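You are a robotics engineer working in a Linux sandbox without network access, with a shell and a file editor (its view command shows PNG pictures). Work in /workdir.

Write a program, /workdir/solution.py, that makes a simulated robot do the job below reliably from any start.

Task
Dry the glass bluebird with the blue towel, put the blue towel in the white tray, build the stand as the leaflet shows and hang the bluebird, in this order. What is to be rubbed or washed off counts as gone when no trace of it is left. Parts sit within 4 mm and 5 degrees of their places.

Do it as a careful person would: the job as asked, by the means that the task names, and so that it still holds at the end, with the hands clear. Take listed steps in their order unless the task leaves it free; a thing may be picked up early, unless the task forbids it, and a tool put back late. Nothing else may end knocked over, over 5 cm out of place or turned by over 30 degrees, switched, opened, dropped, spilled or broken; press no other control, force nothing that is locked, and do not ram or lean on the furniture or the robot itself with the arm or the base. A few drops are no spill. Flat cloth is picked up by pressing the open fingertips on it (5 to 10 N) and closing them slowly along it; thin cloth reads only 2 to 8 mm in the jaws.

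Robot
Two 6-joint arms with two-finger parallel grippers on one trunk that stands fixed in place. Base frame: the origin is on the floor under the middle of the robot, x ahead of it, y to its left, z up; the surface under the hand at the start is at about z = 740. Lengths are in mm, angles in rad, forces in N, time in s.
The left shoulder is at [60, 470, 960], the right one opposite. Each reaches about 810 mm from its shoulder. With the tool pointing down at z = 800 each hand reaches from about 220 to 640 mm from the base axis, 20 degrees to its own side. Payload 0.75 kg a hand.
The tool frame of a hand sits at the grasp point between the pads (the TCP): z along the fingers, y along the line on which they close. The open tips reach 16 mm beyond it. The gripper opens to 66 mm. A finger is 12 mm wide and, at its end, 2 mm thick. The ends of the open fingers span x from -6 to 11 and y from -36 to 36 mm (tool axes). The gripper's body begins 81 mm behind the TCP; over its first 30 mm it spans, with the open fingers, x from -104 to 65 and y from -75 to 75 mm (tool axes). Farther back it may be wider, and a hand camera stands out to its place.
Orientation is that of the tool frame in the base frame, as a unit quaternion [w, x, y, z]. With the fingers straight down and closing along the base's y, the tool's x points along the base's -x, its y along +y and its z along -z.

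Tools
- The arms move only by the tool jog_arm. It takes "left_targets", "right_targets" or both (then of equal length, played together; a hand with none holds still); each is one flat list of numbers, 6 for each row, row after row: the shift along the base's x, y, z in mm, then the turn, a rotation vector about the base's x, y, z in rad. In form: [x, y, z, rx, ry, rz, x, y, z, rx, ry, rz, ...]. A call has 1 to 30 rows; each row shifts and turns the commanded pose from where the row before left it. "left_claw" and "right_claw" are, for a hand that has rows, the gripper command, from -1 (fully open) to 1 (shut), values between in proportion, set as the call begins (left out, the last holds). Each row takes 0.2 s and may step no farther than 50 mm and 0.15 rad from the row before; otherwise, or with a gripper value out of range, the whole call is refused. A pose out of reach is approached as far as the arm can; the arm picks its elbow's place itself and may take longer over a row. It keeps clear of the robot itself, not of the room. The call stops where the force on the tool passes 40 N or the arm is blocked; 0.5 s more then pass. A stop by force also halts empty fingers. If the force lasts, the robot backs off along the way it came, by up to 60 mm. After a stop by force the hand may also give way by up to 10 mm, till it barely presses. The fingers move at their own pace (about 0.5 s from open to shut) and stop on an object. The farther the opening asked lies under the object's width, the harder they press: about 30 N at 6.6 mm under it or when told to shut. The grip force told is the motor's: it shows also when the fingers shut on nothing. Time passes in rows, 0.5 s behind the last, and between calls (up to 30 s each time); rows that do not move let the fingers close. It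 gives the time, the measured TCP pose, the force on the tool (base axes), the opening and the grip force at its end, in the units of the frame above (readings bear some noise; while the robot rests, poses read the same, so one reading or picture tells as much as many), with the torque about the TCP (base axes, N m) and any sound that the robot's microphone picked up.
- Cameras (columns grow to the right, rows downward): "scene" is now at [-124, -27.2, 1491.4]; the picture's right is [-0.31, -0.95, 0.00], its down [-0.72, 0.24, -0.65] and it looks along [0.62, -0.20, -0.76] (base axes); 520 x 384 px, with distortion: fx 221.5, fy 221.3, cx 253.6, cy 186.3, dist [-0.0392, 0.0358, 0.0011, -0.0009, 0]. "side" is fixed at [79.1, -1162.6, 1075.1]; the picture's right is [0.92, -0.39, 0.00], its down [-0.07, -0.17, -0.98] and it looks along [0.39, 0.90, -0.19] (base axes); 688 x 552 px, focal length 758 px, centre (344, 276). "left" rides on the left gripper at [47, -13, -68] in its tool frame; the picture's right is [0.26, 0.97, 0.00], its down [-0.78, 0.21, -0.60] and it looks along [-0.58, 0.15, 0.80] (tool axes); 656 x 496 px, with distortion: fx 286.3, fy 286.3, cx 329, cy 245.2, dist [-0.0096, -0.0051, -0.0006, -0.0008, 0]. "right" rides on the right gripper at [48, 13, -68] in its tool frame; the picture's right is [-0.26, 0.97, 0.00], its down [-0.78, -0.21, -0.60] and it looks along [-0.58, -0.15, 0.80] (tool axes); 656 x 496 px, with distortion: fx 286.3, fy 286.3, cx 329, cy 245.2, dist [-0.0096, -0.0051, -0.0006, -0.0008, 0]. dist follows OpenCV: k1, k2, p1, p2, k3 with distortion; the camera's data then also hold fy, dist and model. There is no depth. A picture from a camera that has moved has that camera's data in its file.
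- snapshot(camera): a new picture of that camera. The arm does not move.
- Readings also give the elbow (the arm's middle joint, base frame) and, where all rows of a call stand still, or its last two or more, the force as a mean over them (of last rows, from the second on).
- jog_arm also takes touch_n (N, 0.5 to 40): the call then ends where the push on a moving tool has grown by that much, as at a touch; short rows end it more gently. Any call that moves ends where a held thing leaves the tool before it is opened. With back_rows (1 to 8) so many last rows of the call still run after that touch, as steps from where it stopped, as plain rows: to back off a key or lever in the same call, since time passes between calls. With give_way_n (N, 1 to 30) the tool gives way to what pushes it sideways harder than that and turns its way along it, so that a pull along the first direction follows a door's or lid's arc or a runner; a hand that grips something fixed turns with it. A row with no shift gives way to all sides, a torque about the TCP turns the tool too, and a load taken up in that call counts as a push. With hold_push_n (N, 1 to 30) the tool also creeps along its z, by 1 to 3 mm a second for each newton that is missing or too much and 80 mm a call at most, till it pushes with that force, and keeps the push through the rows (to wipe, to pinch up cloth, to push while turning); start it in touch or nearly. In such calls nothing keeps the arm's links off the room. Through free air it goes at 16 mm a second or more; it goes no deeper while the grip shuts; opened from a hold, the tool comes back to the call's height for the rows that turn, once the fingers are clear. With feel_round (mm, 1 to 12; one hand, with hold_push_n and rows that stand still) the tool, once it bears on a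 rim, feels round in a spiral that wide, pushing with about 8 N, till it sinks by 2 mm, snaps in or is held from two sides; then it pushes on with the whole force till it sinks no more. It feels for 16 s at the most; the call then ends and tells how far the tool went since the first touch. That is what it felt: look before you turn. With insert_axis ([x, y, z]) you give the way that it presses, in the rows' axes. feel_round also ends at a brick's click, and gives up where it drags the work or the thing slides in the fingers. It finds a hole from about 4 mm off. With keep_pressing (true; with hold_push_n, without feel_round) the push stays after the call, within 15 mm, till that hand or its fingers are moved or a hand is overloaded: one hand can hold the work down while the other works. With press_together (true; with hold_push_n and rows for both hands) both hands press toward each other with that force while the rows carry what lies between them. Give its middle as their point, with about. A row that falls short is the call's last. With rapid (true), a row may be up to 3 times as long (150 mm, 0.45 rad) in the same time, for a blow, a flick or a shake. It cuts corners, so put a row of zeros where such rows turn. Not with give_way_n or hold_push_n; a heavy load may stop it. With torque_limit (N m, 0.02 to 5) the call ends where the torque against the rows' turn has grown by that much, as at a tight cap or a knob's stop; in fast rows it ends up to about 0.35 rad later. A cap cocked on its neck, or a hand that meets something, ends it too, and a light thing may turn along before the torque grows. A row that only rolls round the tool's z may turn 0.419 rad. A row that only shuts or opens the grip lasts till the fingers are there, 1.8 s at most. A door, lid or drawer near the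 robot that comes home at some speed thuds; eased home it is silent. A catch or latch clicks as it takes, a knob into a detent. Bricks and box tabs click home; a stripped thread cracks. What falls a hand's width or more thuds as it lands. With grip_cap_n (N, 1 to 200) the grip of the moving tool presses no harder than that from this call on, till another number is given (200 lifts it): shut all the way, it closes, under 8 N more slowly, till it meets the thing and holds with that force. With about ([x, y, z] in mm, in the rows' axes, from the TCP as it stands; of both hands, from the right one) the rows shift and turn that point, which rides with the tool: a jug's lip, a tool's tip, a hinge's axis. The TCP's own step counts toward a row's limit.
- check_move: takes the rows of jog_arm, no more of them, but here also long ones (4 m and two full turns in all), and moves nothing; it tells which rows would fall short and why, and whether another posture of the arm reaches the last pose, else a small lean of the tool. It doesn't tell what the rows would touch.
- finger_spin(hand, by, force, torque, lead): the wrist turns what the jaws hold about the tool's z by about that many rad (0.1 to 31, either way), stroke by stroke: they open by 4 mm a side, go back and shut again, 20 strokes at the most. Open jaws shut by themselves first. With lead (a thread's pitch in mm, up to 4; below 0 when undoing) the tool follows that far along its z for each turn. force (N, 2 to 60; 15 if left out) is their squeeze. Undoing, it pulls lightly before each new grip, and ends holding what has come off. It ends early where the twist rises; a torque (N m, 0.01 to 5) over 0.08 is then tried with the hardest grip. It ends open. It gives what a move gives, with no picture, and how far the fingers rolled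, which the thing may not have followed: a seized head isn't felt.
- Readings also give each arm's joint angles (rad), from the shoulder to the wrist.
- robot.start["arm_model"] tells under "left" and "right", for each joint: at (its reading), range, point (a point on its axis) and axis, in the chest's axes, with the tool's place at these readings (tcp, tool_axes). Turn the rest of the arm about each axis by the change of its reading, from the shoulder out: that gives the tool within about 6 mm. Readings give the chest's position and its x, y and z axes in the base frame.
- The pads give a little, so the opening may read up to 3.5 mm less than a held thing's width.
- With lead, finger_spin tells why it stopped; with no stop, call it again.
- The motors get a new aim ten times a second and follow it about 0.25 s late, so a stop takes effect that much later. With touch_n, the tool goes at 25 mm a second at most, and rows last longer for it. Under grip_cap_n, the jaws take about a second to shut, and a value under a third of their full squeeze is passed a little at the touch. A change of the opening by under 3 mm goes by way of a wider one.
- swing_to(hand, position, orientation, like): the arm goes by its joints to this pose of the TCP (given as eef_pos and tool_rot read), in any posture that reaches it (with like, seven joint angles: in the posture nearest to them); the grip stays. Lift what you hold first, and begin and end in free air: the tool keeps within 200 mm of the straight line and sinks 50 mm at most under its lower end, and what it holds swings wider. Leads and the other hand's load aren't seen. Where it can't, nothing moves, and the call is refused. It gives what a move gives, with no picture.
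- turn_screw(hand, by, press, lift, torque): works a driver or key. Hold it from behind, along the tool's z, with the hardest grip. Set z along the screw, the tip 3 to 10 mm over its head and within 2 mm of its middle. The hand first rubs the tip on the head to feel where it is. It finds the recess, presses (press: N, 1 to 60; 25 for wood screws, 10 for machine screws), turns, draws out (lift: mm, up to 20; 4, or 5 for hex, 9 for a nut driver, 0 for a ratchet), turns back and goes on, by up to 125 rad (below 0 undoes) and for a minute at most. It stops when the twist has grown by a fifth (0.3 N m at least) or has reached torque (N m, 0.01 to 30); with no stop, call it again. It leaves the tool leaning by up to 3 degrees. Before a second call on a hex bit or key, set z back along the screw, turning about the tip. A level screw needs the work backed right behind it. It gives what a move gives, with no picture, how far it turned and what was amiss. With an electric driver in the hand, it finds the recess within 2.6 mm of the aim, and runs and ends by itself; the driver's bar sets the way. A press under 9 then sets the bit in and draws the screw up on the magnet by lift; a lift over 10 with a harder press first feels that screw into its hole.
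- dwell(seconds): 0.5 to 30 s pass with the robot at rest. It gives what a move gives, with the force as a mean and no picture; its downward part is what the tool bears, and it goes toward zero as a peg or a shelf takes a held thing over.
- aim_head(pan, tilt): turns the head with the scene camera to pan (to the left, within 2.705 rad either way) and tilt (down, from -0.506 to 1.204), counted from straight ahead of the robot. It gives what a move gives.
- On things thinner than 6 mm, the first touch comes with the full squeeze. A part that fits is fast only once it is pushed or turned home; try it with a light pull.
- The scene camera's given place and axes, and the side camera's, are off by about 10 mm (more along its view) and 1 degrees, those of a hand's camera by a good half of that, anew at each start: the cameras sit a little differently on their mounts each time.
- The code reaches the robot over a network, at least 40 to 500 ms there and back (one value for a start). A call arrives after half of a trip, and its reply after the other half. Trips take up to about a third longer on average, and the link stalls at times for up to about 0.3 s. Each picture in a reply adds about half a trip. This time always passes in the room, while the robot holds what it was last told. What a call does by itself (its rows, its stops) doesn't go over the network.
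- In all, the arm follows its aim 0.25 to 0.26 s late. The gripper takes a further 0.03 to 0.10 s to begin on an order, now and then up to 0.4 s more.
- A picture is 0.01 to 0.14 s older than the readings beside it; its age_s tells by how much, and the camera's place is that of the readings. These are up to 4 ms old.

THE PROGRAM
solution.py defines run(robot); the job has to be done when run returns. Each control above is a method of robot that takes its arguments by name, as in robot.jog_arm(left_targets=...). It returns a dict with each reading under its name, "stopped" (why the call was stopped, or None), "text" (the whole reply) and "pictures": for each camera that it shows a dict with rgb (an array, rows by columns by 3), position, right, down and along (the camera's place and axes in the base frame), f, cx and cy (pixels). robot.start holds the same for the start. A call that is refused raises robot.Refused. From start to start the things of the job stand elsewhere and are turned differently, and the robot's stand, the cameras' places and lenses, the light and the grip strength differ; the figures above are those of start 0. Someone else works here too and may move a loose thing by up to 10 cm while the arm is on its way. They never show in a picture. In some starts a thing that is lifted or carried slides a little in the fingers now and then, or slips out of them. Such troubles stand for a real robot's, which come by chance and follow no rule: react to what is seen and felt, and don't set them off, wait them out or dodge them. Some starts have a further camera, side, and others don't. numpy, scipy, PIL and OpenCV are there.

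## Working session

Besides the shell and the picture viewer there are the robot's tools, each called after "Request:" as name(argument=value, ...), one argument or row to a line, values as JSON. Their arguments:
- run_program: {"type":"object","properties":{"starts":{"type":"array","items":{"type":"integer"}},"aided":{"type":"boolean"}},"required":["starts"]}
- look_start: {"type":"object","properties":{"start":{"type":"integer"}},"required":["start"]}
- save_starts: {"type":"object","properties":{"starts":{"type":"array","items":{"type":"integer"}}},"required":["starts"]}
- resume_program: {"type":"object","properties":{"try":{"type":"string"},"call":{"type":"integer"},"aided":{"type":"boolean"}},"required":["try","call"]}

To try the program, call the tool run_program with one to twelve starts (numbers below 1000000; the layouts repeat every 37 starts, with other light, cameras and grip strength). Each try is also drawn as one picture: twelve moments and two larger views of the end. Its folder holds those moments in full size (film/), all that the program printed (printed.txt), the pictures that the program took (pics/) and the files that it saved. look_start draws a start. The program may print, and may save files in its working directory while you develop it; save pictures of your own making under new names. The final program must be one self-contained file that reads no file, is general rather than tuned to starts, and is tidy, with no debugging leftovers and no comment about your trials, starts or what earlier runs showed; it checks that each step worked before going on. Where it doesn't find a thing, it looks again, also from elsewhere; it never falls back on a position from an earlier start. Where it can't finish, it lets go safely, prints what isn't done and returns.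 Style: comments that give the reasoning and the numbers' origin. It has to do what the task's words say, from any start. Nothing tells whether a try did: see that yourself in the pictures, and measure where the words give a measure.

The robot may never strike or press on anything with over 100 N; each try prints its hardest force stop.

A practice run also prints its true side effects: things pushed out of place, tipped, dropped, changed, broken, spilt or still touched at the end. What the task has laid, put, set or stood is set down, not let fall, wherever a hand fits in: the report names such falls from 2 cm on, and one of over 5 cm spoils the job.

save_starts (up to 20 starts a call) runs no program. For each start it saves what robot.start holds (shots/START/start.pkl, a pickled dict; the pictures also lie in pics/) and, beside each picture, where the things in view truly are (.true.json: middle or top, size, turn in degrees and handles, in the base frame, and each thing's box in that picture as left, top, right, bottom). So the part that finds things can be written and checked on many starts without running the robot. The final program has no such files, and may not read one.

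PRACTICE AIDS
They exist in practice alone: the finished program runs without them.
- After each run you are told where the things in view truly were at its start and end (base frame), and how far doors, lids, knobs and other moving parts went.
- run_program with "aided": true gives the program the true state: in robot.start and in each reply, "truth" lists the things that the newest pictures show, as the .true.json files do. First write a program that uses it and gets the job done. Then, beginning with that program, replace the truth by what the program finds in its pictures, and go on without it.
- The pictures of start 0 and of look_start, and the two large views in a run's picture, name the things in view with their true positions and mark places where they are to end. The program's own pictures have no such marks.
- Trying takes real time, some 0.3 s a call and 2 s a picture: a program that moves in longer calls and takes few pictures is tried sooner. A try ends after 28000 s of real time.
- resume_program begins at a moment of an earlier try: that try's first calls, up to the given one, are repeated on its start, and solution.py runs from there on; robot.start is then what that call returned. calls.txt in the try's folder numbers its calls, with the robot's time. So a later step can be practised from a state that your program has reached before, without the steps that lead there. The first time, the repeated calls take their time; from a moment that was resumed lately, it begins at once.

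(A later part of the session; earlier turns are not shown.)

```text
truly, at the start (base frame, mm): blue towel middle [383.0, -50.0, 748.0], its own corners [[316.0, 31.0, 746.0], [316.0, -132.0, 750.0], [455.0, -121.0, 748.0], [455.0, 21.0, 755.0]], 83% lying open; glass bluebird middle [491.0, 120.0, 787.0], turned -90.0 degrees; dish top [389.0, -316.0, 744.0], turned -96.0 degrees; slate stand base middle [517.0, -73.0, 757.0], turned 95.0 degrees; brass upright middle [595.0, -280.0, 847.0], turned -90.0 degrees; brass upright middle [595.0, -330.0, 847.0], turned -90.0 degrees; oak cross bar middle [527.0, -297.0, 748.0], turned -84.0 degrees; brass hook middle [667.0, -342.0, 746.0], turned -106.0 degrees; heart case middle [375.0, -655.0, 748.0], turned -90.0 degrees; mailer left front ear middle [344.0, -879.0, 741.0], turned to -0.0 degrees (shut 90.0, open 0.0); mailer left inner wall middle [440.0, -783.0, 741.0], turned to 0.0 degrees (shut 90.0, open 0.0); mailer left wall top middle [440.0, -823.0, 741.0], turned to 0.0 degrees (shut 90.0, open 0.0); mailer left outer wall middle [440.0, -864.0, 741.0], turned to -0.0 degrees (shut 90.0, open 0.0); wax pot middle [470.0, -655.0, 748.0], turned -90.0 degrees; mailer front wall middle [343.0, -1000.0, 741.0], turned to -0.0 degrees (shut 90.0, open 0.0); mailer left back ear middle [535.0, -879.0, 741.0], turned to 0.0 degrees (shut 90.0, open 0.0)
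truly, at the end (base frame, mm): blue towel middle [398.0, -321.0, 758.0], its own corners [[457.0, -397.0, 757.0], [456.0, -256.0, 784.0], [335.0, -255.0, 769.0], [330.0, -367.0, 759.0]], 60% lying open; glass bluebird middle [400.0, -120.0, 867.0], turned 171.0 degrees; dish top [389.0, -316.0, 744.0], turned -96.0 degrees; slate stand base middle [393.0, -154.0, 757.0], turned 172.0 degrees; brass upright middle [319.0, -142.0, 847.0], turned -53.0 degrees; brass upright middle [468.0, -163.0, 847.0], turned -156.0 degrees; oak cross bar middle [393.0, -151.0, 938.0], turned -8.0 degrees; brass hook middle [395.0, -133.0, 943.0], turned 173.0 degrees; heart case middle [375.0, -655.0, 748.0], turned -90.0 degrees; wax pot middle [470.0, -655.0, 748.0], turned -90.0 degrees; white tray middle [389.0, -316.0, 752.0], turned -96.0 degrees; mailer left inner wall middle [440.0, -783.0, 741.0], turned to 0.0 degrees (shut 90.0, open 0.0); buffer middle [560.0, -655.0, 748.0], turned -90.0 degrees; mailer left wall top middle [440.0, -823.0, 741.0], turned to 0.0 degrees (shut 90.0, open 0.0); mailer left front ear middle [344.0, -879.0, 741.0], turned to -0.0 degrees (shut 90.0, open 0.0)
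truly, parts that move: mailer left front ear turns from 90 (shut) to 0 (open) degrees: -0 at the start, -0 to -0 on the way, -0 at the end; mailer left inner wall turns from 90 (shut) to 0 (open) degrees: 0 at the start, 0 to 0 on the way, 0 at the end; mailer left wall top turns from 90 (shut) to 0 (open) degrees: 0 at the start, 0 to 0 on the way, 0 at the end; mailer left outer wall turns from 90 (shut) to 0 (open) degrees: -0 at the start, -0 to -0 on the way, -0 at the end; mailer front wall turns from 90 (shut) to 0 (open) degrees: -0 at the start, -0 to -0 on the way, -0 at the end; mailer left back ear turns from 90 (shut) to 0 (open) degrees: 0 at the start, 0 to 0 on the way, 0 at the end

start 295: the program ran to its end; ended at 846 s after 398 calls; force stops 0; side effects: none; picture: runs/033_start295/film.png
truly, at the start (base frame, mm): blue towel middle [383.0, -100.0, 748.0], its own corners [[316.0, -19.0, 746.0], [316.0, -182.0, 750.0], [455.0, -170.0, 748.0], [455.0, -29.0, 755.0]], 83% lying open; glass bluebird middle [491.0, 70.0, 787.0], turned -90.0 degrees; dish top [393.0, -360.0, 744.0], turned -82.0 degrees; slate stand base middle [583.0, -119.0, 757.0], turned 94.0 degrees; brass upright middle [595.0, -330.0, 847.0], turned -90.0 degrees; brass upright middle [595.0, -380.0, 847.0], turned -90.0 degrees; oak cross bar middle [657.0, -503.0, 748.0], turned -72.0 degrees; brass hook middle [551.0, -320.0, 746.0], turned 136.0 degrees; heart case middle [375.0, -705.0, 748.0], turned -90.0 degrees; mailer left front ear middle [345.0, -928.0, 741.0], turned to -0.0 degrees (shut 90.0, open 0.0); mailer left inner wall middle [440.0, -833.0, 741.0], turned to 0.0 degrees (shut 90.0, open 0.0); wax pot middle [470.0, -705.0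, 748.0], turned -90.0 degrees; mailer left wall top middle [440.0, -873.0, 741.0], turned to 0.0 degrees (shut 90.0, open 0.0); mailer left outer wall middle [440.0, -914.0, 741.0], turned to -0.0 degrees (shut 90.0, open 0.0); buffer middle [560.0, -705.0, 748.0], turned -90.0 degrees; mailer front wall middle [344.0, -1050.0, 741.0], turned to -0.0 degrees (shut 90.0, open 0.0)
truly, at the end (base frame, mm): blue towel middle [397.0, -354.0, 759.0], its own corners [[443.0, -415.0, 748.0], [457.0, -292.0, 762.0], [329.0, -332.0, 799.0], [376.0, -363.0, 778.0]], 40% lying open; glass bluebird middle [425.0, -136.0, 867.0], turned -179.0 degrees; dish top [393.0, -360.0, 744.0], turned -82.0 degrees; slate stand base middle [423.0, -169.0, 757.0], turned -180.0 degrees; brass upright middle [348.0, -168.0, 847.0], turned -178.0 degrees; brass upright middle [498.0, -168.0, 847.0], turned -151.0 degrees; oak cross bar middle [422.0, -167.0, 938.0], turned 0.0 degrees; brass hook middle [423.0, -148.0, 943.0], turned -180.0 degrees; heart case middle [375.0, -705.0, 748.0], turned -90.0 degrees; wax pot middle [470.0, -705.0, 748.0], turned -90.0 degrees; white tray middle [393.0, -360.0, 752.0], turned -82.0 degrees; buffer middle [560.0, -705.0, 748.0], turned -90.0 degrees; mailer left inner wall middle [440.0, -833.0, 741.0], turned to 0.0 degrees (shut 90.0, open 0.0)
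truly, parts that move: mailer left front ear turns from 90 (shut) to 0 (open) degrees: -0 at the start, -0 to -0 on the way, -0 at the end; mailer left inner wall turns from 90 (shut) to 0 (open) degrees: 0 at the start, 0 to 0 on the way, 0 at the end; mailer left wall top turns from 90 (shut) to 0 (open) degrees: 0 at the start, 0 to 0 on the way, 0 at the end; mailer left outer wall turns from 90 (shut) to 0 (open) degrees: -0 at the start, -0 to -0 on the way, -0 at the end; mailer front wall turns from 90 (shut) to 0 (open) degrees: -0 at the start, -0 to -0 on the way, -0 at the end; door lever turns from 0 (shut) to 40 (open) degrees: -0 at the start, -0 to -0 on the way, -0 at the end; mailer left lid wing turns from 90 (shut) to 0 (open) degrees: 0 at the start, 0 to 0 on the way, 0 at the end; mailer left back ear turns from 90 (shut) to 0 (open) degrees: 0 at the start, 0 to 0 on the way, 0 at the end
Trouble: the bar slipped out of the right hand

start 296: the program ran to its end; ended at 773 s after 378 calls; force stops 0; side effects: none; picture: runs/033_start296/film.png
truly, at the start (base frame, mm): blue towel middle [383.0, -50.0, 748.0], its own corners [[316.0, 31.0, 746.0], [316.0, -132.0, 750.0], [455.0, -121.0, 748.0], [455.0, 21.0, 755.0]], 83% lying open; glass bluebird middle [491.0, 120.0, 787.0], turned -90.0 degrees; dish top [418.0, -261.0, 744.0], turned -90.0 degrees; slate stand base middle [585.0, -95.0, 757.0], turned -76.0 degrees; brass upright middle [595.0, -280.0, 847.0], turned -90.0 degrees; brass upright middle [595.0, -330.0, 847.0], turned -90.0 degrees; oak cross bar middle [510.0, -459.0, 748.0], turned 14.0 degrees; brass hook middle [515.0, -507.0, 747.0], turned 75.0 degrees; heart case middle [375.0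, -655.0, 748.0], turned -90.0 degrees; mailer left front ear middle [344.0, -879.0, 741.0], turned to -0.0 degrees (shut 90.0, open 0.0); mailer left inner wall middle [440.0, -783.0, 741.0], turned to 0.0 degrees (shut 90.0, open 0.0); mailer left wall top middle [440.0, -823.0, 741.0], turned to 0.0 degrees (shut 90.0, open 0.0); mailer left outer wall middle [440.0, -864.0, 741.0], turned to -0.0 degrees (shut 90.0, open 0.0); wax pot middle [470.0, -655.0, 748.0], turned -90.0 degrees; mailer front wall middle [343.0, -1000.0, 741.0], turned to -0.0 degrees (shut 90.0, open 0.0); mailer left back ear middle [535.0, -879.0, 741.0], turned to 0.0 degrees (shut 90.0, open 0.0)
truly, at the end (base frame, mm): blue towel middle [420.0, -273.0, 755.0], its own corners [[495.0, -321.0, 750.0], [483.0, -207.0, 752.0], [345.0, -219.0, 744.0], [370.0, -334.0, 765.0]], 57% lying open; glass bluebird middle [516.0, -42.0, 868.0], turned -121.0 degrees; dish top [418.0, -261.0, 744.0], turned -90.0 degrees; slate stand base middle [541.0, -61.0, 757.0], turned -120.0 degrees; brass upright middle [503.0, -126.0, 847.0], turned -150.0 degrees; brass upright middle [578.0, 4.0, 847.0], turned -132.0 degrees; oak cross bar middle [540.0, -60.0, 938.0], turned -120.0 degrees; brass hook middle [524.0, -51.0, 943.0], turned -120.0 degrees; heart case middle [375.0, -655.0, 748.0], turned -90.0 degrees; wax pot middle [470.0, -655.0, 748.0], turned -90.0 degrees; mailer left inner wall middle [440.0, -783.0, 741.0], turned to 0.0 degrees (shut 90.0, open 0.0); buffer middle [560.0, -655.0, 748.0], turned -90.0 degrees; mailer left wall top middle [440.0, -823.0, 741.0], turned to 0.0 degrees (shut 90.0, open 0.0); white tray middle [418.0, -261.0, 752.0], turned -90.0 degrees; mailer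 left front ear middle [344.0, -879.0, 741.0], turned to -0.0 degrees (shut 90.0, open 0.0)
truly, parts that move: mailer left front ear turns from 90 (shut) to 0 (open) degrees: -0 at the start, -0 to -0 on the way, -0 at the end; mailer left inner wall turns from 90 (shut) to 0 (open) degrees: 0 at the start, 0 to 0 on the way, 0 at the end; mailer left wall top turns from 90 (shut) to 0 (open) degrees: 0 at the start, 0 to 0 on the way, 0 at the end; mailer left outer wall turns from 90 (shut) to 0 (open) degrees: -0 at the start, -0 to -0 on the way, -0 at the end; mailer front wall turns from 90 (shut) to 0 (open) degrees: -0 at the start, -0 to -0 on the way, -0 at the end; mailer left back ear turns from 90 (shut) to 0 (open) degrees: 0 at the start, 0 to 0 on the way, 0 at the end; light switch rocker turns from -7 (shut) to 7 (open) degrees: 7 at the start, 7 to 7 on the way, 7 at the end
Trouble: the base has been moved

start 297: the program ran to its end; ended at 907 s after 384 calls; force stops 0; side effects: none; picture: runs/033_start297/film.png
truly, at the start (base frame, mm): blue towel middle [383.0, 50.0, 748.0], its own corners [[316.0, 131.0, 746.0], [316.0, -32.0, 750.0], [455.0, -21.0, 748.0], [455.0, 121.0, 755.0]], 83% lying open; glass bluebird middle [491.0, 220.0, 787.0], turned -90.0 degrees; dish top [380.0, -245.0, 744.0], turned -89.0 degrees; slate stand base middle [584.0, 0.0, 757.0], turned 102.0 degrees; brass upright middle [595.0, -180.0, 847.0], turned -90.0 degrees; brass upright middle [595.0, -230.0, 847.0], turned -90.0 degrees; oak cross bar middle [534.0, -292.0, 748.0], turned 103.0 degrees; brass hook middle [424.0, -74.0, 746.0], turned 78.0 degrees; white tray middle [380.0, -245.0, 752.0], turned -89.0 degrees
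truly, at the end (base frame, mm): blue towel middle [371.0, -226.0, 754.0], its own corners [[422.0, -280.0, 760.0], [437.0, -172.0, 758.0], [330.0, -165.0, 752.0], [312.0, -293.0, 756.0]], 49% lying open; glass bluebird middle [428.0, 46.0, 867.0], turned 164.0 degrees; dish top [380.0, -245.0, 744.0], turned -89.0 degrees; slate stand base middle [416.0, 14.0, 757.0], turned 167.0 degrees; brass upright middle [343.0, 33.0, 847.0], turned -50.0 degrees; brass upright middle [489.0, -1.0, 847.0], turned -137.0 degrees; oak cross bar middle [417.0, 17.0, 938.0], turned 167.0 degrees; brass hook middle [422.0, 35.0, 943.0], turned 167.0 degrees; heart case middle [375.0, -555.0, 748.0], turned -90.0 degrees; wax pot middle [470.0, -555.0, 748.0], turned -90.0 degrees; mailer left inner wall middle [440.0, -683.0, 741.0], turned to 0.0 degrees (shut 90.0, open 0.0); mailer left wall top middle [440.0, -723.0, 741.0], turned to 0.0 degrees (shut 90.0, open 0.0); mailer left front ear middle [344.0, -779.0, 741.0], turned to -0.0 degrees (shut 90.0, open 0.0); buffer middle [560.0, -555.0, 748.0], turned -90.0 degrees; mailer left outer wall middle [440.0, -764.0, 741.0], turned to -0.0 degrees (shut 90.0, open 0.0); white tray middle [380.0, -245.0, 752.0], turned -89.0 degrees
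truly, parts that move: mailer left inner wall turns from 90 (shut) to 0 (open) degrees: 0 at the start, 0 to 0 on the way, 0 at the end; mailer left wall top turns from 90 (shut) to 0 (open) degrees: 0 at the start, 0 to 0 on the way, 0 at the end; mailer left front ear turns from 90 (shut) to 0 (open) degrees: -0 at the start, -0 to -0 on the way, -0 at the end; mailer left outer wall turns from 90 (shut) to 0 (open) degrees: -0 at the start, -0 to -0 on the way, -0 at the end; mailer left back ear turns from 90 (shut) to 0 (open) degrees: 0 at the start, 0 to 0 on the way, 0 at the end
Trouble: the bar has been moved

start 298: the program ran to its end; ended at 958 s after 464 calls; force stops 0; side effects: none; picture: runs/033_start298/film.png
truly, at the start (base frame, mm): blue towel middle [333.0, 0.0, 748.0], its own corners [[266.0, 81.0, 746.0], [266.0, -82.0, 750.0], [405.0, -70.0, 748.0], [405.0, 71.0, 755.0]], 83% lying open; glass bluebird middle [441.0, 170.0, 787.0], turned -90.0 degrees; dish top [377.0, -290.0, 744.0], turned -96.0 degrees; slate stand base middle [544.0, -85.0, 757.0], turned 87.0 degrees; brass upright middle [545.0, -230.0, 847.0], turned -90.0 degrees; brass upright middle [545.0, -280.0, 847.0], turned -90.0 degrees; oak cross bar middle [714.0, -411.0, 748.0], turned -115.0 degrees; mailer left inner wall middle [390.0, -733.0, 741.0], turned to 0.0 degrees (shut 90.0, open 0.0); mailer left wall top middle [390.0, -773.0, 741.0], turned to 0.0 degrees (shut 90.0, open 0.0); mailer left front ear middle [295.0, -828.0, 741.0], turned to -0.0 degrees (shut 90.0, open 0.0); mailer left outer wall middle [390.0, -814.0, 741.0], turned to -0.0 degrees (shut 90.0, open 0.0); heart case middle [325.0, -605.0, 748.0],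 turned -90.0 degrees; wax pot middle [420.0, -605.0, 748.0], turned -90.0 degrees; mailer left back ear middle [485.0, -828.0, 741.0], turned to 0.0 degrees (shut 90.0, open 0.0); mailer front wall middle [294.0, -950.0, 741.0], turned to -0.0 degrees (shut 90.0, open 0.0); mailer middle [390.0, -950.0, 741.0], turned -90.0 degrees
truly, at the end (base frame, mm): blue towel middle [379.0, -292.0, 756.0], its own corners [[337.0, -214.0, 757.0], [323.0, -354.0, 770.0], [440.0, -352.0, 759.0], [446.0, -249.0, 770.0]], 57% lying open; glass bluebird middle [394.0, -81.0, 867.0], turned 163.0 degrees; dish top [377.0, -290.0, 744.0], turned -96.0 degrees; slate stand base middle [380.0, -112.0, 757.0], turned 164.0 degrees; brass upright middle [309.0, -90.0, 847.0], turned -45.0 degrees; brass upright middle [453.0, -133.0, 847.0], turned -151.0 degrees; oak cross bar middle [381.0, -111.0, 938.0], turned 163.0 degrees; brass hook middle [387.0, -93.0, 943.0], turned 163.0 degrees; heart case middle [325.0, -605.0, 748.0], turned -90.0 degrees; wax pot middle [420.0, -605.0, 748.0], turned -90.0 degrees; mailer left inner wall middle [390.0, -733.0, 741.0], turned to 0.0 degrees (shut 90.0, open 0.0); buffer middle [510.0, -605.0, 748.0], turned -90.0 degrees; mailer left wall top middle [390.0, -773.0, 741.0], turned to 0.0 degrees (shut 90.0, open 0.0); mailer left front ear middle [295.0, -828.0, 741.0], turned to -0.0 degrees (shut 90.0, open 0.0); mailer left outer wall middle [390.0, -814.0, 741.0], turned to -0.0 degrees (shut 90.0, open 0.0); white tray middle [377.0, -290.0, 752.0], turned -96.0 degrees
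truly, parts that move: mailer left inner wall turns from 90 (shut) to 0 (open) degrees: 0 at the start, 0 to 0 on the way, 0 at the end; mailer left wall top turns from 90 (shut) to 0 (open) degrees: 0 at the start, 0 to 0 on the way, 0 at the end; mailer left front ear turns from 90 (shut) to 0 (open) degrees: -0 at the start, -0 to -0 on the way, -0 at the end; mailer left outer wall turns from 90 (shut) to 0 (open) degrees: -0 at the start, -0 to -0 on the way, -0 at the end; mailer left back ear turns from 90 (shut) to 0 (open) degrees: 0 at the start, 0 to 0 on the way, 0 at the end; mailer front wall turns from 90 (shut) to 0 (open) degrees: -0 at the start, -0 to -0 on the way, -0 at the end; mailer left lid wing turns from 90 (shut) to 0 (open) degrees: 0 at the start, 0 to 0 on the way, 0 at the end
Trouble: the hook is not where it was
Trouble: the hook is not where it was
Trouble: the jaws read 7.7 mm on the hook

start 299: the program ran to its end; ended at 713 s after 346 calls; force stops 0; side effects: none; picture: runs/033_start299/film.png
truly, at the start (base frame, mm): blue towel middle [333.0, 50.0, 748.0], its own corners [[266.0, 131.0, 746.0], [266.0, -32.0, 750.0], [405.0, -21.0, 748.0], [405.0, 121.0, 755.0]], 83% lying open; glass bluebird middle [441.0, 220.0, 787.0], turned -90.0 degrees; dish top [357.0, -256.0, 744.0], turned -97.0 degrees; slate stand base middle [547.0, 4.0, 757.0], turned 92.0 degrees; brass upright middle [545.0, -180.0, 847.0], turned -90.0 degrees; brass upright middle [545.0, -230.0, 847.0], turned -90.0 degrees; oak cross bar middle [438.0, 10.0, 748.0], turned 100.0 degrees; brass hook middle [492.0, -168.0, 746.0], turned -94.0 degrees; mailer left inner wall middle [390.0, -683.0, 741.0], turned to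 0.0 degrees (shut 90.0, open 0.0); mailer left wall top middle [390.0, -723.0, 741.0], turned to 0.0 degrees (shut 90.0, open 0.0); mailer left outer wall middle [390.0, -764.0, 741.0], turned to -0.0 degrees (shut 90.0, open 0.0); mailer left front ear middle [294.0, -779.0, 741.0], turned to -0.0 degrees (shut 90.0, open 0.0); heart case middle [325.0, -555.0, 748.0], turned -90.0 degrees; wax pot middle [420.0, -555.0, 748.0], turned -90.0 degrees; mailer left back ear middle [485.0, -779.0, 741.0], turned to 0.0 degrees (shut 90.0, open 0.0); mailer front wall middle [293.0, -900.0, 741.0], turned to -0.0 degrees (shut 90.0, open 0.0)
truly, at the end (base frame, mm): blue towel middle [357.0, -260.0, 756.0], its own corners [[307.0, -186.0, 750.0], [284.0, -306.0, 770.0], [412.0, -328.0, 764.0], [432.0, -224.0, 767.0]], 57% lying open; glass bluebird middle [441.0, 220.0, 787.0], turned -90.0 degrees; dish top [357.0, -256.0, 744.0], turned -97.0 degrees; slate stand base middle [402.0, -37.0, 757.0], turned 167.0 degrees; brass upright middle [329.0, -21.0, 847.0], turned -74.0 degrees; brass upright middle [475.0, -54.0, 847.0], turned -164.0 degrees; oak cross bar middle [389.0, -90.0, 748.0], turned 167.0 degrees; brass hook middle [492.0, -168.0, 746.0], turned -94.0 degrees; heart case middle [325.0, -555.0, 748.0], turned -90.0 degrees; wax pot middle [420.0, -555.0, 748.0], turned -90.0 degrees; mailer left inner wall middle [390.0, -683.0, 741.0], turned to 0.0 degrees (shut 90.0, open 0.0); mailer left wall top middle [390.0, -723.0, 741.0], turned to 0.0 degrees (shut 90.0, open 0.0); buffer middle [510.0, -555.0, 748.0], turned -90.0 degrees; mailer left front ear middle [294.0, -779.0, 741.0], turned to -0.0 degrees (shut 90.0, open 0.0); mailer left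 outer wall middle [390.0, -764.0, 741.0], turned to -0.0 degrees (shut 90.0, open 0.0); mailer left back ear middle [485.0, -779.0, 741.0], turned to 0.0 degrees (shut 90.0, open 0.0)
truly, parts that move: mailer left inner wall turns from 90 (shut) to 0 (open) degrees: 0 at the start, 0 to 0 on the way, 0 at the end; mailer left wall top turns from 90 (shut) to 0 (open) degrees: 0 at the start, 0 to 0 on the way, 0 at the end; mailer left outer wall turns from 90 (shut) to 0 (open) degrees: -0 at the start, -0 to -0 on the way, -0 at the end; mailer left front ear turns from 90 (shut) to 0 (open) degrees: -0 at the start, -0 to -0 on the way, -0 at the end; mailer left back ear turns from 90 (shut) to 0 (open) degrees: 0 at the start, 0 to 0 on the way, 0 at the end; mailer front wall turns from 90 (shut) to 0 (open) degrees: -0 at the start, -0 to -0 on the way, -0 at the end
Trouble: the bar slipped out of the right hand
Trouble: no hand can get a fitting hold of the bar
Trouble: no hand can get a fitting hold of the bar
Trouble: no hand can get a fitting hold of the bar
Trouble: no hand can get a fitting hold of the bar
Trouble: no hand can get a fitting hold of the bar
Trouble: no hand can get a fitting hold of the bar
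Trouble: no hand can get a fitting hold of the bar
Trouble: no hand can get a fitting hold of the bar
Trouble: no hand can get a fitting hold of the bar
Trouble: no hand can get a fitting hold of the bar
Trouble: no hand can get a fitting hold of the bar
Trouble: no hand can get a fitting hold of the bar
Not done: fit the bar; fit the hook; hang the bluebird (no hand can get a fitting hold of the bar).

start 300: the program ran to its end; ended at 749 s after 366 calls; force stops 0; side effects: none; picture: runs/033_start300/film.png
truly, at the start (base frame, mm): blue towel middle [333.0, 50.0, 748.0], its own corners [[266.0, 131.0, 746.0], [266.0, -32.0, 750.0], [405.0, -21.0, 748.0], [405.0, 121.0, 755.0]], 83% lying open; glass bluebird middle [441.0, 220.0, 787.0], turned -90.0 degrees; dish top [338.0, -231.0, 744.0], turned -92.0 degrees; slate stand base middle [479.0, 20.0, 757.0], turned -89.0 degrees; brass upright middle [545.0, -180.0, 847.0], turned -90.0 degrees; brass upright middle [545.0, -230.0, 847.0], turned -90.0 degrees; oak cross bar middle [544.0, -368.0, 748.0], turned -125.0 degrees; brass hook middle [470.0, -138.0, 746.0], turned -156.0 degrees; mailer left inner wall middle [390.0, -683.0, 741.0], turned to 0.0 degrees (shut 90.0, open 0.0); mailer left wall top middle [390.0, -723.0, 741.0], turned to 0.0 degrees (shut 90.0, open 0.0); mailer left outer wall middle [390.0, -764.0, 741.0], turned to -0.0 degrees (shut 90.0, open 0.0); mailer left front ear middle [294.0, -779.0, 741.0], turned to -0.0 degrees (shut 90.0, open 0.0); heart case middle [325.0, -555.0, 748.0], turned -90.0 degrees; wax pot middle [420.0, -555.0, 748.0], turned -90.0 degrees; mailer left back ear middle [485.0, -779.0, 741.0], turned to 0.0 degrees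 (shut 90.0, open 0.0); buffer middle [510.0, -555.0, 748.0], turned -90.0 degrees
truly, at the end (base frame, mm): blue towel middle [334.0, -225.0, 759.0], its own corners [[375.0, -162.0, 758.0], [275.0, -168.0, 776.0], [299.0, -295.0, 768.0], [393.0, -259.0, 796.0]], 44% lying open; glass bluebird middle [447.0, 23.0, 867.0], turned -91.0 degrees; dish top [338.0, -231.0, 744.0], turned -92.0 degrees; slate stand base middle [479.0, 20.0, 757.0], turned -89.0 degrees; brass upright middle [479.0, -55.0, 847.0], turned -165.0 degrees; brass upright middle [476.0, 95.0, 847.0], turned -89.0 degrees; oak cross bar middle [477.0, 20.0, 938.0], turned -89.0 degrees; brass hook middle [459.0, 20.0, 943.0], turned -89.0 degrees; heart case middle [325.0, -555.0, 748.0], turned -90.0 degrees; wax pot middle [420.0, -555.0, 748.0], turned -90.0 degrees; mailer left inner wall middle [390.0, -683.0, 741.0], turned to 0.0 degrees (shut 90.0, open 0.0); mailer left wall top middle [390.0, -723.0, 741.0], turned to 0.0 degrees (shut 90.0, open 0.0); buffer middle [510.0, -555.0, 748.0], turned -90.0 degrees; mailer left front ear middle [294.0, -779.0, 741.0], turned to -0.0 degrees (shut 90.0, open 0.0); mailer left outer wall middle [390.0, -764.0, 741.0], turned to -0.0 degrees (shut 90.0, open 0.0); mailer left back ear middle [485.0, -779.0, 741.0], turned to 0.0 degrees (shut 90.0, open 0.0)
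truly, parts that move: mailer left inner wall turns from 90 (shut) to 0 (open) degrees: 0 at the start, 0 to 0 on the way, 0 at the end; mailer left wall top turns from 90 (shut) to 0 (open) degrees: 0 at the start, 0 to 0 on the way, 0 at the end; mailer left outer wall turns from 90 (shut) to 0 (open) degrees: -0 at the start, -0 to -0 on the way, -0 at the end; mailer left front ear turns from 90 (shut) to 0 (open) degrees: -0 at the start, -0 to -0 on the way, -0 at the end; mailer left back ear turns from 90 (shut) to 0 (open) degrees: 0 at the start, 0 to 0 on the way, 0 at the end; light switch rocker turns from -7 (shut) to 7 (open) degrees: 7 at the start, 7 to 7 on the way, 7 at the end
Trouble: the bar slipped out of the right hand
Trouble: the bar has been moved

start 301: the program ran to its end; ended at 748 s after 326 calls; force stops 0; side effects: none; picture: runs/033_start301/film.png
truly, at the start (base frame, mm): blue towel middle [383.0, 50.0, 748.0], its own corners [[316.0, 131.0, 746.0], [316.0, -32.0, 750.0], [455.0, -21.0, 748.0], [455.0, 121.0, 755.0]], 83% lying open; glass bluebird middle [491.0, 220.0, 787.0], turned -90.0 degrees; dish top [380.0, -206.0, 744.0], turned -93.0 degrees; slate stand base middle [528.0, 19.0, 757.0], turned -84.0 degrees; brass upright middle [595.0, -180.0, 847.0], turned -90.0 degrees; brass upright middle [595.0, -230.0, 847.0], turned -90.0 degrees; oak cross bar middle [531.0, -217.0, 748.0], turned -115.0 degrees; brass hook middle [590.0, -390.0, 746.0], turned 43.0 degrees; mailer left front ear middle [344.0, -779.0, 741.0], turned to -0.0 degrees (shut 90.0, open 0.0); mailer left wall top middle [440.0, -723.0, 741.0], turned to 0.0 degrees (shut 90.0, open 0.0); mailer left inner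 wall middle [440.0, -683.0, 741.0], turned to 0.0 degrees (shut 90.0, open 0.0); mailer left outer wall middle [440.0, -764.0, 741.0], turned to -0.0 degrees (shut 90.0, open 0.0); heart case middle [375.0, -555.0, 748.0], turned -90.0 degrees; mailer front wall middle [343.0, -900.0, 741.0], turned to -0.0 degrees (shut 90.0, open 0.0); wax pot middle [470.0, -555.0, 748.0], turned -90.0 degrees; mailer left back ear middle [535.0, -779.0, 741.0], turned to 0.0 degrees (shut 90.0, open 0.0)
truly, at the end (base frame, mm): blue towel middle [331.0, 9.0, 756.0], its own corners [[293.0, 62.0, 779.0], [275.0, -1.0, 763.0], [390.0, -12.0, 766.0], [370.0, 24.0, 789.0]], 25% lying open; glass bluebird middle [491.0, 220.0, 787.0], turned -90.0 degrees; dish top [380.0, -206.0, 744.0], turned -93.0 degrees; slate stand base middle [528.0, 19.0, 757.0], turned -84.0 degrees; brass upright middle [595.0, -180.0, 847.0], turned -90.0 degrees; brass upright middle [595.0, -230.0, 847.0], turned -90.0 degrees; oak cross bar middle [531.0, -217.0, 748.0], turned -115.0 degrees; brass hook middle [590.0, -390.0, 746.0], turned 43.0 degrees; heart case middle [375.0, -555.0, 748.0], turned -90.0 degrees; wax pot middle [470.0, -555.0, 748.0], turned -90.0 degrees; mailer left inner wall middle [440.0, -683.0, 741.0], turned to 0.0 degrees (shut 90.0, open 0.0); mailer left wall top middle [440.0, -723.0, 741.0], turned to 0.0 degrees (shut 90.0, open 0.0); mailer left front ear middle [344.0, -779.0, 741.0], turned to -0.0 degrees (shut 90.0, open 0.0); mailer left outer wall middle [440.0, -764.0, 741.0], turned to -0.0 degrees (shut 90.0, open 0.0); buffer middle [560.0, -555.0, 748.0], turned -90.0 degrees
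truly, parts that move: mailer left front ear turns from 90 (shut) to 0 (open) degrees: -0 at the start, -0 to -0 on the way, -0 at the end; mailer left wall top turns from 90 (shut) to 0 (open) degrees: 0 at the start, 0 to 0 on the way, 0 at the end; mailer left inner wall turns from 90 (shut) to 0 (open) degrees: 0 at the start, 0 to 0 on the way, 0 at the end; mailer left outer wall turns from 90 (shut) to 0 (open) degrees: -0 at the start, -0 to -0 on the way, -0 at the end; mailer front wall turns from 90 (shut) to 0 (open) degrees: -0 at the start, -0 to -0 on the way, -0 at the end; mailer left back ear turns from 90 (shut) to 0 (open) degrees: 0 at the start, 0 to 0 on the way, 0 at the end
Trouble: the right arm was stopped: stopped in row 1 (right hand): the held thing left the tool; the commanded pose is now the measured one
Trouble: the right arm was stopped: stopped in row 1 (right hand): the held thing left the tool; the commanded pose is now the measured one
Trouble: the towel is not where it was
Trouble: the towel is not where it was
Trouble: the towel is not where it was
Trouble: the towel is not where it was
Trouble: the towel is not where it was
Trouble: the towel is not where it was
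Trouble: the towel is not where it was
Trouble: the towel is not where it was
Trouble: the right arm was stopped: stopped in row 1 (right hand): the held thing left the tool; the commanded pose is now the measured one
Trouble: the towel is not where it was
Not done: put the towel in the tray; set the base ready; fit the first upright; fit the second upright; fit the bar; fit the hook; hang the bluebird (the towel is not where it was).

start 302: the program ran to its end; ended at 906 s after 388 calls; force stops 0; side effects: none; picture: runs/033_start302/film.png
truly, at the start (base frame, mm): blue towel middle [383.0, 50.0, 748.0], its own corners [[316.0, 131.0, 746.0], [316.0, -32.0, 750.0], [455.0, -21.0, 748.0], [455.0, 121.0, 755.0]], 83% lying open; glass bluebird middle [491.0, 220.0, 787.0], turned -90.0 degrees; dish top [378.0, -231.0, 744.0], turned -85.0 degrees; slate stand base middle [562.0, 15.0, 757.0], turned 51.0 degrees; brass upright middle [595.0, -180.0, 847.0], turned -90.0 degrees; brass upright middle [595.0, -230.0, 847.0], turned -90.0 degrees; oak cross bar middle [701.0, -303.0, 748.0], turned 39.0 degrees; brass hook middle [519.0, -162.0, 746.0], turned -89.0 degrees; mailer left front ear middle [344.0, -779.0, 741.0], turned to -0.0 degrees (shut 90.0, open 0.0); mailer left inner wall middle [440.0, -683.0, 741.0], turned to 0.0 degrees (shut 90.0, open 0.0); mailer left wall top middle [440.0, -723.0, 741.0], turned to 0.0 degrees (shut 90.0, open 0.0); mailer left outer wall middle [440.0, -764.0, 741.0], turned to -0.0 degrees (shut 90.0, open 0.0); heart case middle [375.0, -555.0, 748.0], turned -90.0 degrees; wax pot middle [470.0, -555.0, 748.0], turned -90.0 degrees; mailer front wall middle [343.0, -900.0, 741.0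], turned to -0.0 degrees (shut 90.0, open 0.0); mailer left back ear middle [535.0, -779.0, 741.0], turned to 0.0 degrees (shut 90.0, open 0.0)
truly, at the end (base frame, mm): blue towel middle [378.0, -225.0, 757.0], its own corners [[341.0, -194.0, 791.0], [319.0, -285.0, 769.0], [443.0, -284.0, 754.0], [431.0, -180.0, 766.0]], 49% lying open; glass bluebird middle [388.0, 5.0, 867.0], turned 158.0 degrees; dish top [378.0, -231.0, 744.0], turned -85.0 degrees; slate stand base middle [374.0, -24.0, 757.0], turned 158.0 degrees; brass upright middle [304.0, 5.0, 847.0], turned -52.0 degrees; brass upright middle [443.0, -52.0, 847.0], turned -142.0 degrees; oak cross bar middle [374.0, -23.0, 938.0], turned -22.0 degrees; brass hook middle [381.0, -6.0, 943.0], turned 158.0 degrees; heart case middle [375.0, -555.0, 748.0], turned -90.0 degrees; wax pot middle [470.0, -555.0, 748.0], turned -90.0 degrees; mailer left inner wall middle [440.0, -683.0, 741.0], turned to 0.0 degrees (shut 90.0, open 0.0); mailer left wall top middle [440.0, -723.0, 741.0], turned to 0.0 degrees (shut 90.0, open 0.0); mailer left front ear middle [344.0, -779.0, 741.0], turned to -0.0 degrees (shut 90.0, open 0.0); mailer left outer wall middle [440.0, -764.0, 741.0], turned to -0.0 degrees (shut 90.0, open 0.0); buffer middle [560.0, -555.0, 748.0], turned -90.0 degrees
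truly, parts that move: mailer left front ear turns from 90 (shut) to 0 (open) degrees: -0 at the start, -0 to -0 on the way, -0 at the end; mailer left inner wall turns from 90 (shut) to 0 (open) degrees: 0 at the start, 0 to 0 on the way, 0 at the end; mailer left wall top turns from 90 (shut) to 0 (open) degrees: 0 at the start, 0 to 0 on the way, 0 at the end; mailer left outer wall turns from 90 (shut) to 0 (open) degrees: -0 at the start, -0 to -0 on the way, -0 at the end; mailer front wall turns from 90 (shut) to 0 (open) degrees: -0 at the start, -0 to -0 on the way, -0 at the end; mailer left back ear turns from 90 (shut) to 0 (open) degrees: 0 at the start, 0 to 0 on the way, 0 at the end
Trouble: the left arm was stopped: out of reach
Backing off: the left arm was stopped: out of reach
```

```bash
cd /workdir; ls runs/033_start299 runs/033_start301; ls runs/033_start301/pics | wc -l; md5sum solution.py; cat dev/show.py; cat dev/aid.py
```

```text
runs/033_start299:
calls.txt
film
film.png
pics
printed.txt
solution.py

runs/033_start301:
calls.txt
film
film.png
pics
printed.txt
solution.py
164
0d98efb7f6c312c78f1422d8754227fa  solution.py
exec(open('/workdir/dev/dv.py').read())
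import sys
# usage: show.py RUN cols scale [tags or index ranges a:b]  (draws the fits)
L=load('/workdir/runs/%s/log.pkl'%sys.argv[1]); want=sys.argv[4:]
def pick(k,l):
    for w in want:
        if w==l['name'] or w==str(k): return True
        if ':' in w:
            a,b=w.split(':'); 
            if k in range(len(L))[int(a) if a else None:int(b) if b else None]: return True
    return not want
ims=[]
for k,l in enumerate(L):
    if not pick(k,l): continue
    v,b=relog(l); im=np.clip(v.rgb[...,::-1]*135,0,255).astype(np.uint8).copy(); txt='%d %s %s'%(k,l['name'],l['side'][0])
    for j,f in enumerate(l.get('fits',[])):
        if not os.environ.get('RAW'): draw(v,f['camera'],[(kind_of(n).edges,T) for n,T in zip(f['names'],f['poses'])],im=im,col=(0,255,0) if f['share']>.62 else (0,0,255))
        cv2.putText(im,'%s %.2f/%d/%.0f'%(f['names'][0],f['share'],f['count'],f['surprise']),(5,485-22*j),0,.7,(0,255,255),2)
    ims.append(cv2.putText(im,txt,(5,20),0,.7,(0,0,255),2))
mont(ims,int(sys.argv[2]),sc=float(sys.argv[3]))
import pickle, copy, time, traceback
np.set_printoptions(precision=1,suppress=True,linewidth=170)
LOG=[]; CALLS=[]; TAG=['']; TRACE=[]; RIG=[]
def note(*a): TRACE.append('%5.0f %3d '%(RIG[0].last['clock'] if RIG else 0,len(LOG))+'  '*(len(TAG)-1)+' '.join(str(x) for x in a))
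_look=Arm.look
def look(self):
    v=_look(self)
    LOG.append(dict(name=TAG[-1],side=self.side,jpg=cv2.imencode('.png',np.clip(v.rgb*110,0,255).astype(np.uint8))[1],view={k:x for k,x in v.__dict__.items() if k not in('rgb','hidden','maps')},opening=self.opening,
       value=copy.deepcopy(self.belief.value),parent=dict(self.belief.parent),joints=dict(self.belief.joints),slot=dict(self.belief.slot),P=self.belief.P.astype(np.float32),clock=self.rig.last['clock'],fits=[],
       held=[a.held for a in self.rig.arms],lost=set(self.rig.lost)))
    v.entry=LOG[-1]
    return v
Arm.look=look
_fit=Belief.fit
def fit(self,views,names,*a,**k):
    f=_fit(self,views,names,*a,**k); val=self.changed(f.step); f.names=names; f.logs=[]
    f.moved=gap_between(self.value[names[0]],val[names[0]])
    for v in views:
        if hasattr(v,'entry') and f.count:
            f.logs.append(dict(names=list(names),share=f.share,count=f.count,surprise=f.surprise,camera=self.frame(v.name,val),poses=[self.frame(n,val) for n in names],ok=False)); v.entry['fits'].append(f.logs[-1])
    return f
Belief.fit=fit
_trusted=Rig.trusted
def trusted(self,f,*a):
    ok=_trusted(self,f,*a)
    for l in f.logs: l['ok']=ok
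    if f.count: note('fit' if ok else 'NOFIT',f.names[0],'%.2f/%d/%.0f'%(f.share,f.count,f.surprise),'d%.1f/%.1f'%(norm(f.moved[:3]),57*norm(f.moved[3:])))
    return ok
Rig.trusted=trusted
_call=Rig.call
def call(self,name,**a):
    o=_call(self,name,**a)
    if not RIG: RIG.append(self)
    if o.get('stopped') or 'hear' in o['text'] or 'sound' in o['text']: note('REPLY',o['text'][:300].replace('\n',' '))
    CALLS.append(dict(name=name,tag=TAG[-1],args=a,reply={k:v for k,v in o.items() if k!='pictures'},cmd={x.side:x.command.copy() for x in self.arms},tool={x.side:x.tool for x in self.arms},look=len(LOG)))
    return o
Rig.call=call
def show(x):
    if isinstance(x,Arm): return x.side[0].upper()
    if isinstance(x,(str,int,bool,np.integer)): return str(x)
    if isinstance(x,float): return '%.2f'%x
    if isinstance(x,np.ndarray) and x.shape==(4,4): return '(%.0f,%.0f,%.0f;%.0f)'%(*x[:3,3],np.degrees(yaw_of(x)))
    if isinstance(x,tuple) and len(x)<4: return '<'+','.join(show(y) for y in x)+'>'
    if isinstance(x,Goals): return 'G%d:%.1f'%(len(x.costs),x.costs.min(initial=99))
    return '.'
def traced(cls,name,result=False):
    f=getattr(cls,name)
    def g(self,*a,**k):
        if not result: note(name,*[show(x) for x in a])
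        TAG.append(name); t0=time.time()
        try: r=f(self,*a,**k)
        except Trouble as e:
            if not hasattr(e,'noted'): note('TROUBLE',e); e.noted=1
            raise
        finally: TAG.pop()
        if result: note(name,*[show(x) for x in a],'->',show(r),'%.0fs'%(time.time()-t0))
        return r
    setattr(cls,name,g)
for n in 'survey locate spot_hook take pinch check_hold fit_hold pull_clear let_go set_down put_by recover wipe stow_towel place_base drag set_aside line_up insert mount withdraw'.split(): traced(Job,n)
for n in 'wet_panes plan_base best_goal relay spot_towel seated'.split(): traced(Job,n,True)
_choose=Job.choose
def choose(self,name,*a):
    r=_choose(self,name,*a)
    if 'place_base' not in TAG[-1:] and 'plan_base' not in TAG and np.isfinite(r[0]):
        G=kind_of(name).grasps; note('choose',name,show(r),'at',G.poses[int(r[2])][:3,3],'way',G.poses[int(r[2])][:3,2],'close',G.poses[int(r[2])][:3,1],'slant %.2f'%G.slants[int(r[2])])
    return r
Job.choose=choose
_glints=glints
def glints(*a):
    g=_glints(*a); note('glints',' '.join('-' if np.isnan(x) else str(int(100*x)) for x in g)); return g
_line=Arm.line
def line(self,*p,**k):
    _line(self,*p,**k)
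    if self.rig.touching or TAG[-1] in ('insert','mount'): note('line miss',gap_between(p[-1],self.tool)[:3],'F',np.round(self.value('wrist_force')),'gap',self.opening)
Arm.line=line
_run=run
def run(robot):
    try: _run(robot)
    except Exception: traceback.print_exc(); note(traceback.format_exc())
    finally:
        pickle.dump(LOG,open('log.pkl','wb')); pickle.dump(CALLS,open('calls.pkl','wb')); open('trace.txt','w').write('\n'.join(TRACE)+'\n')
        print('clock',RIG[0].last['clock'],'looks',len(LOG))
_spot_towel=Job.spot_towel
def spot_towel(self,v):
    r=_spot_towel(self,v)
    if r and 'tray' in self.belief.value: note('cloth',len(self.cloth)*16,'outside %.3f'%np.any(np.abs(at(inv(self.belief["tray"]), self.cloth)[:, :2]) > TRAY_HALF, axis=1).mean(),at(inv(self.belief['tray']),self.belief['towel'][:3,3]))
    return r
Job.spot_towel=spot_towel
_press=Arm.press
def press(self,f):
    T=self.tool; _press(self,f); note('press moved',gap_between(T,self.tool)[:3],'F',np.round(self.value('wrist_force')))
Arm.press=press
_rest=Arm.rest
def rest(self):
    T=self.tool; _rest(self); d=gap_between(T,self.tool)[:3]
    if norm(d)>1: note('rest moved',d,'F',np.round(self.value('wrist_force')))
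Arm.rest=rest
_jaws=Arm.jaws
def jaws(self,*a,**k):
    T=self.tool; _jaws(self,*a,**k); d=gap_between(T,self.tool)[:3]
    if norm(d)>1.5 and self.rig.touching: note('jaws moved',d)
Arm.jaws=jaws
```

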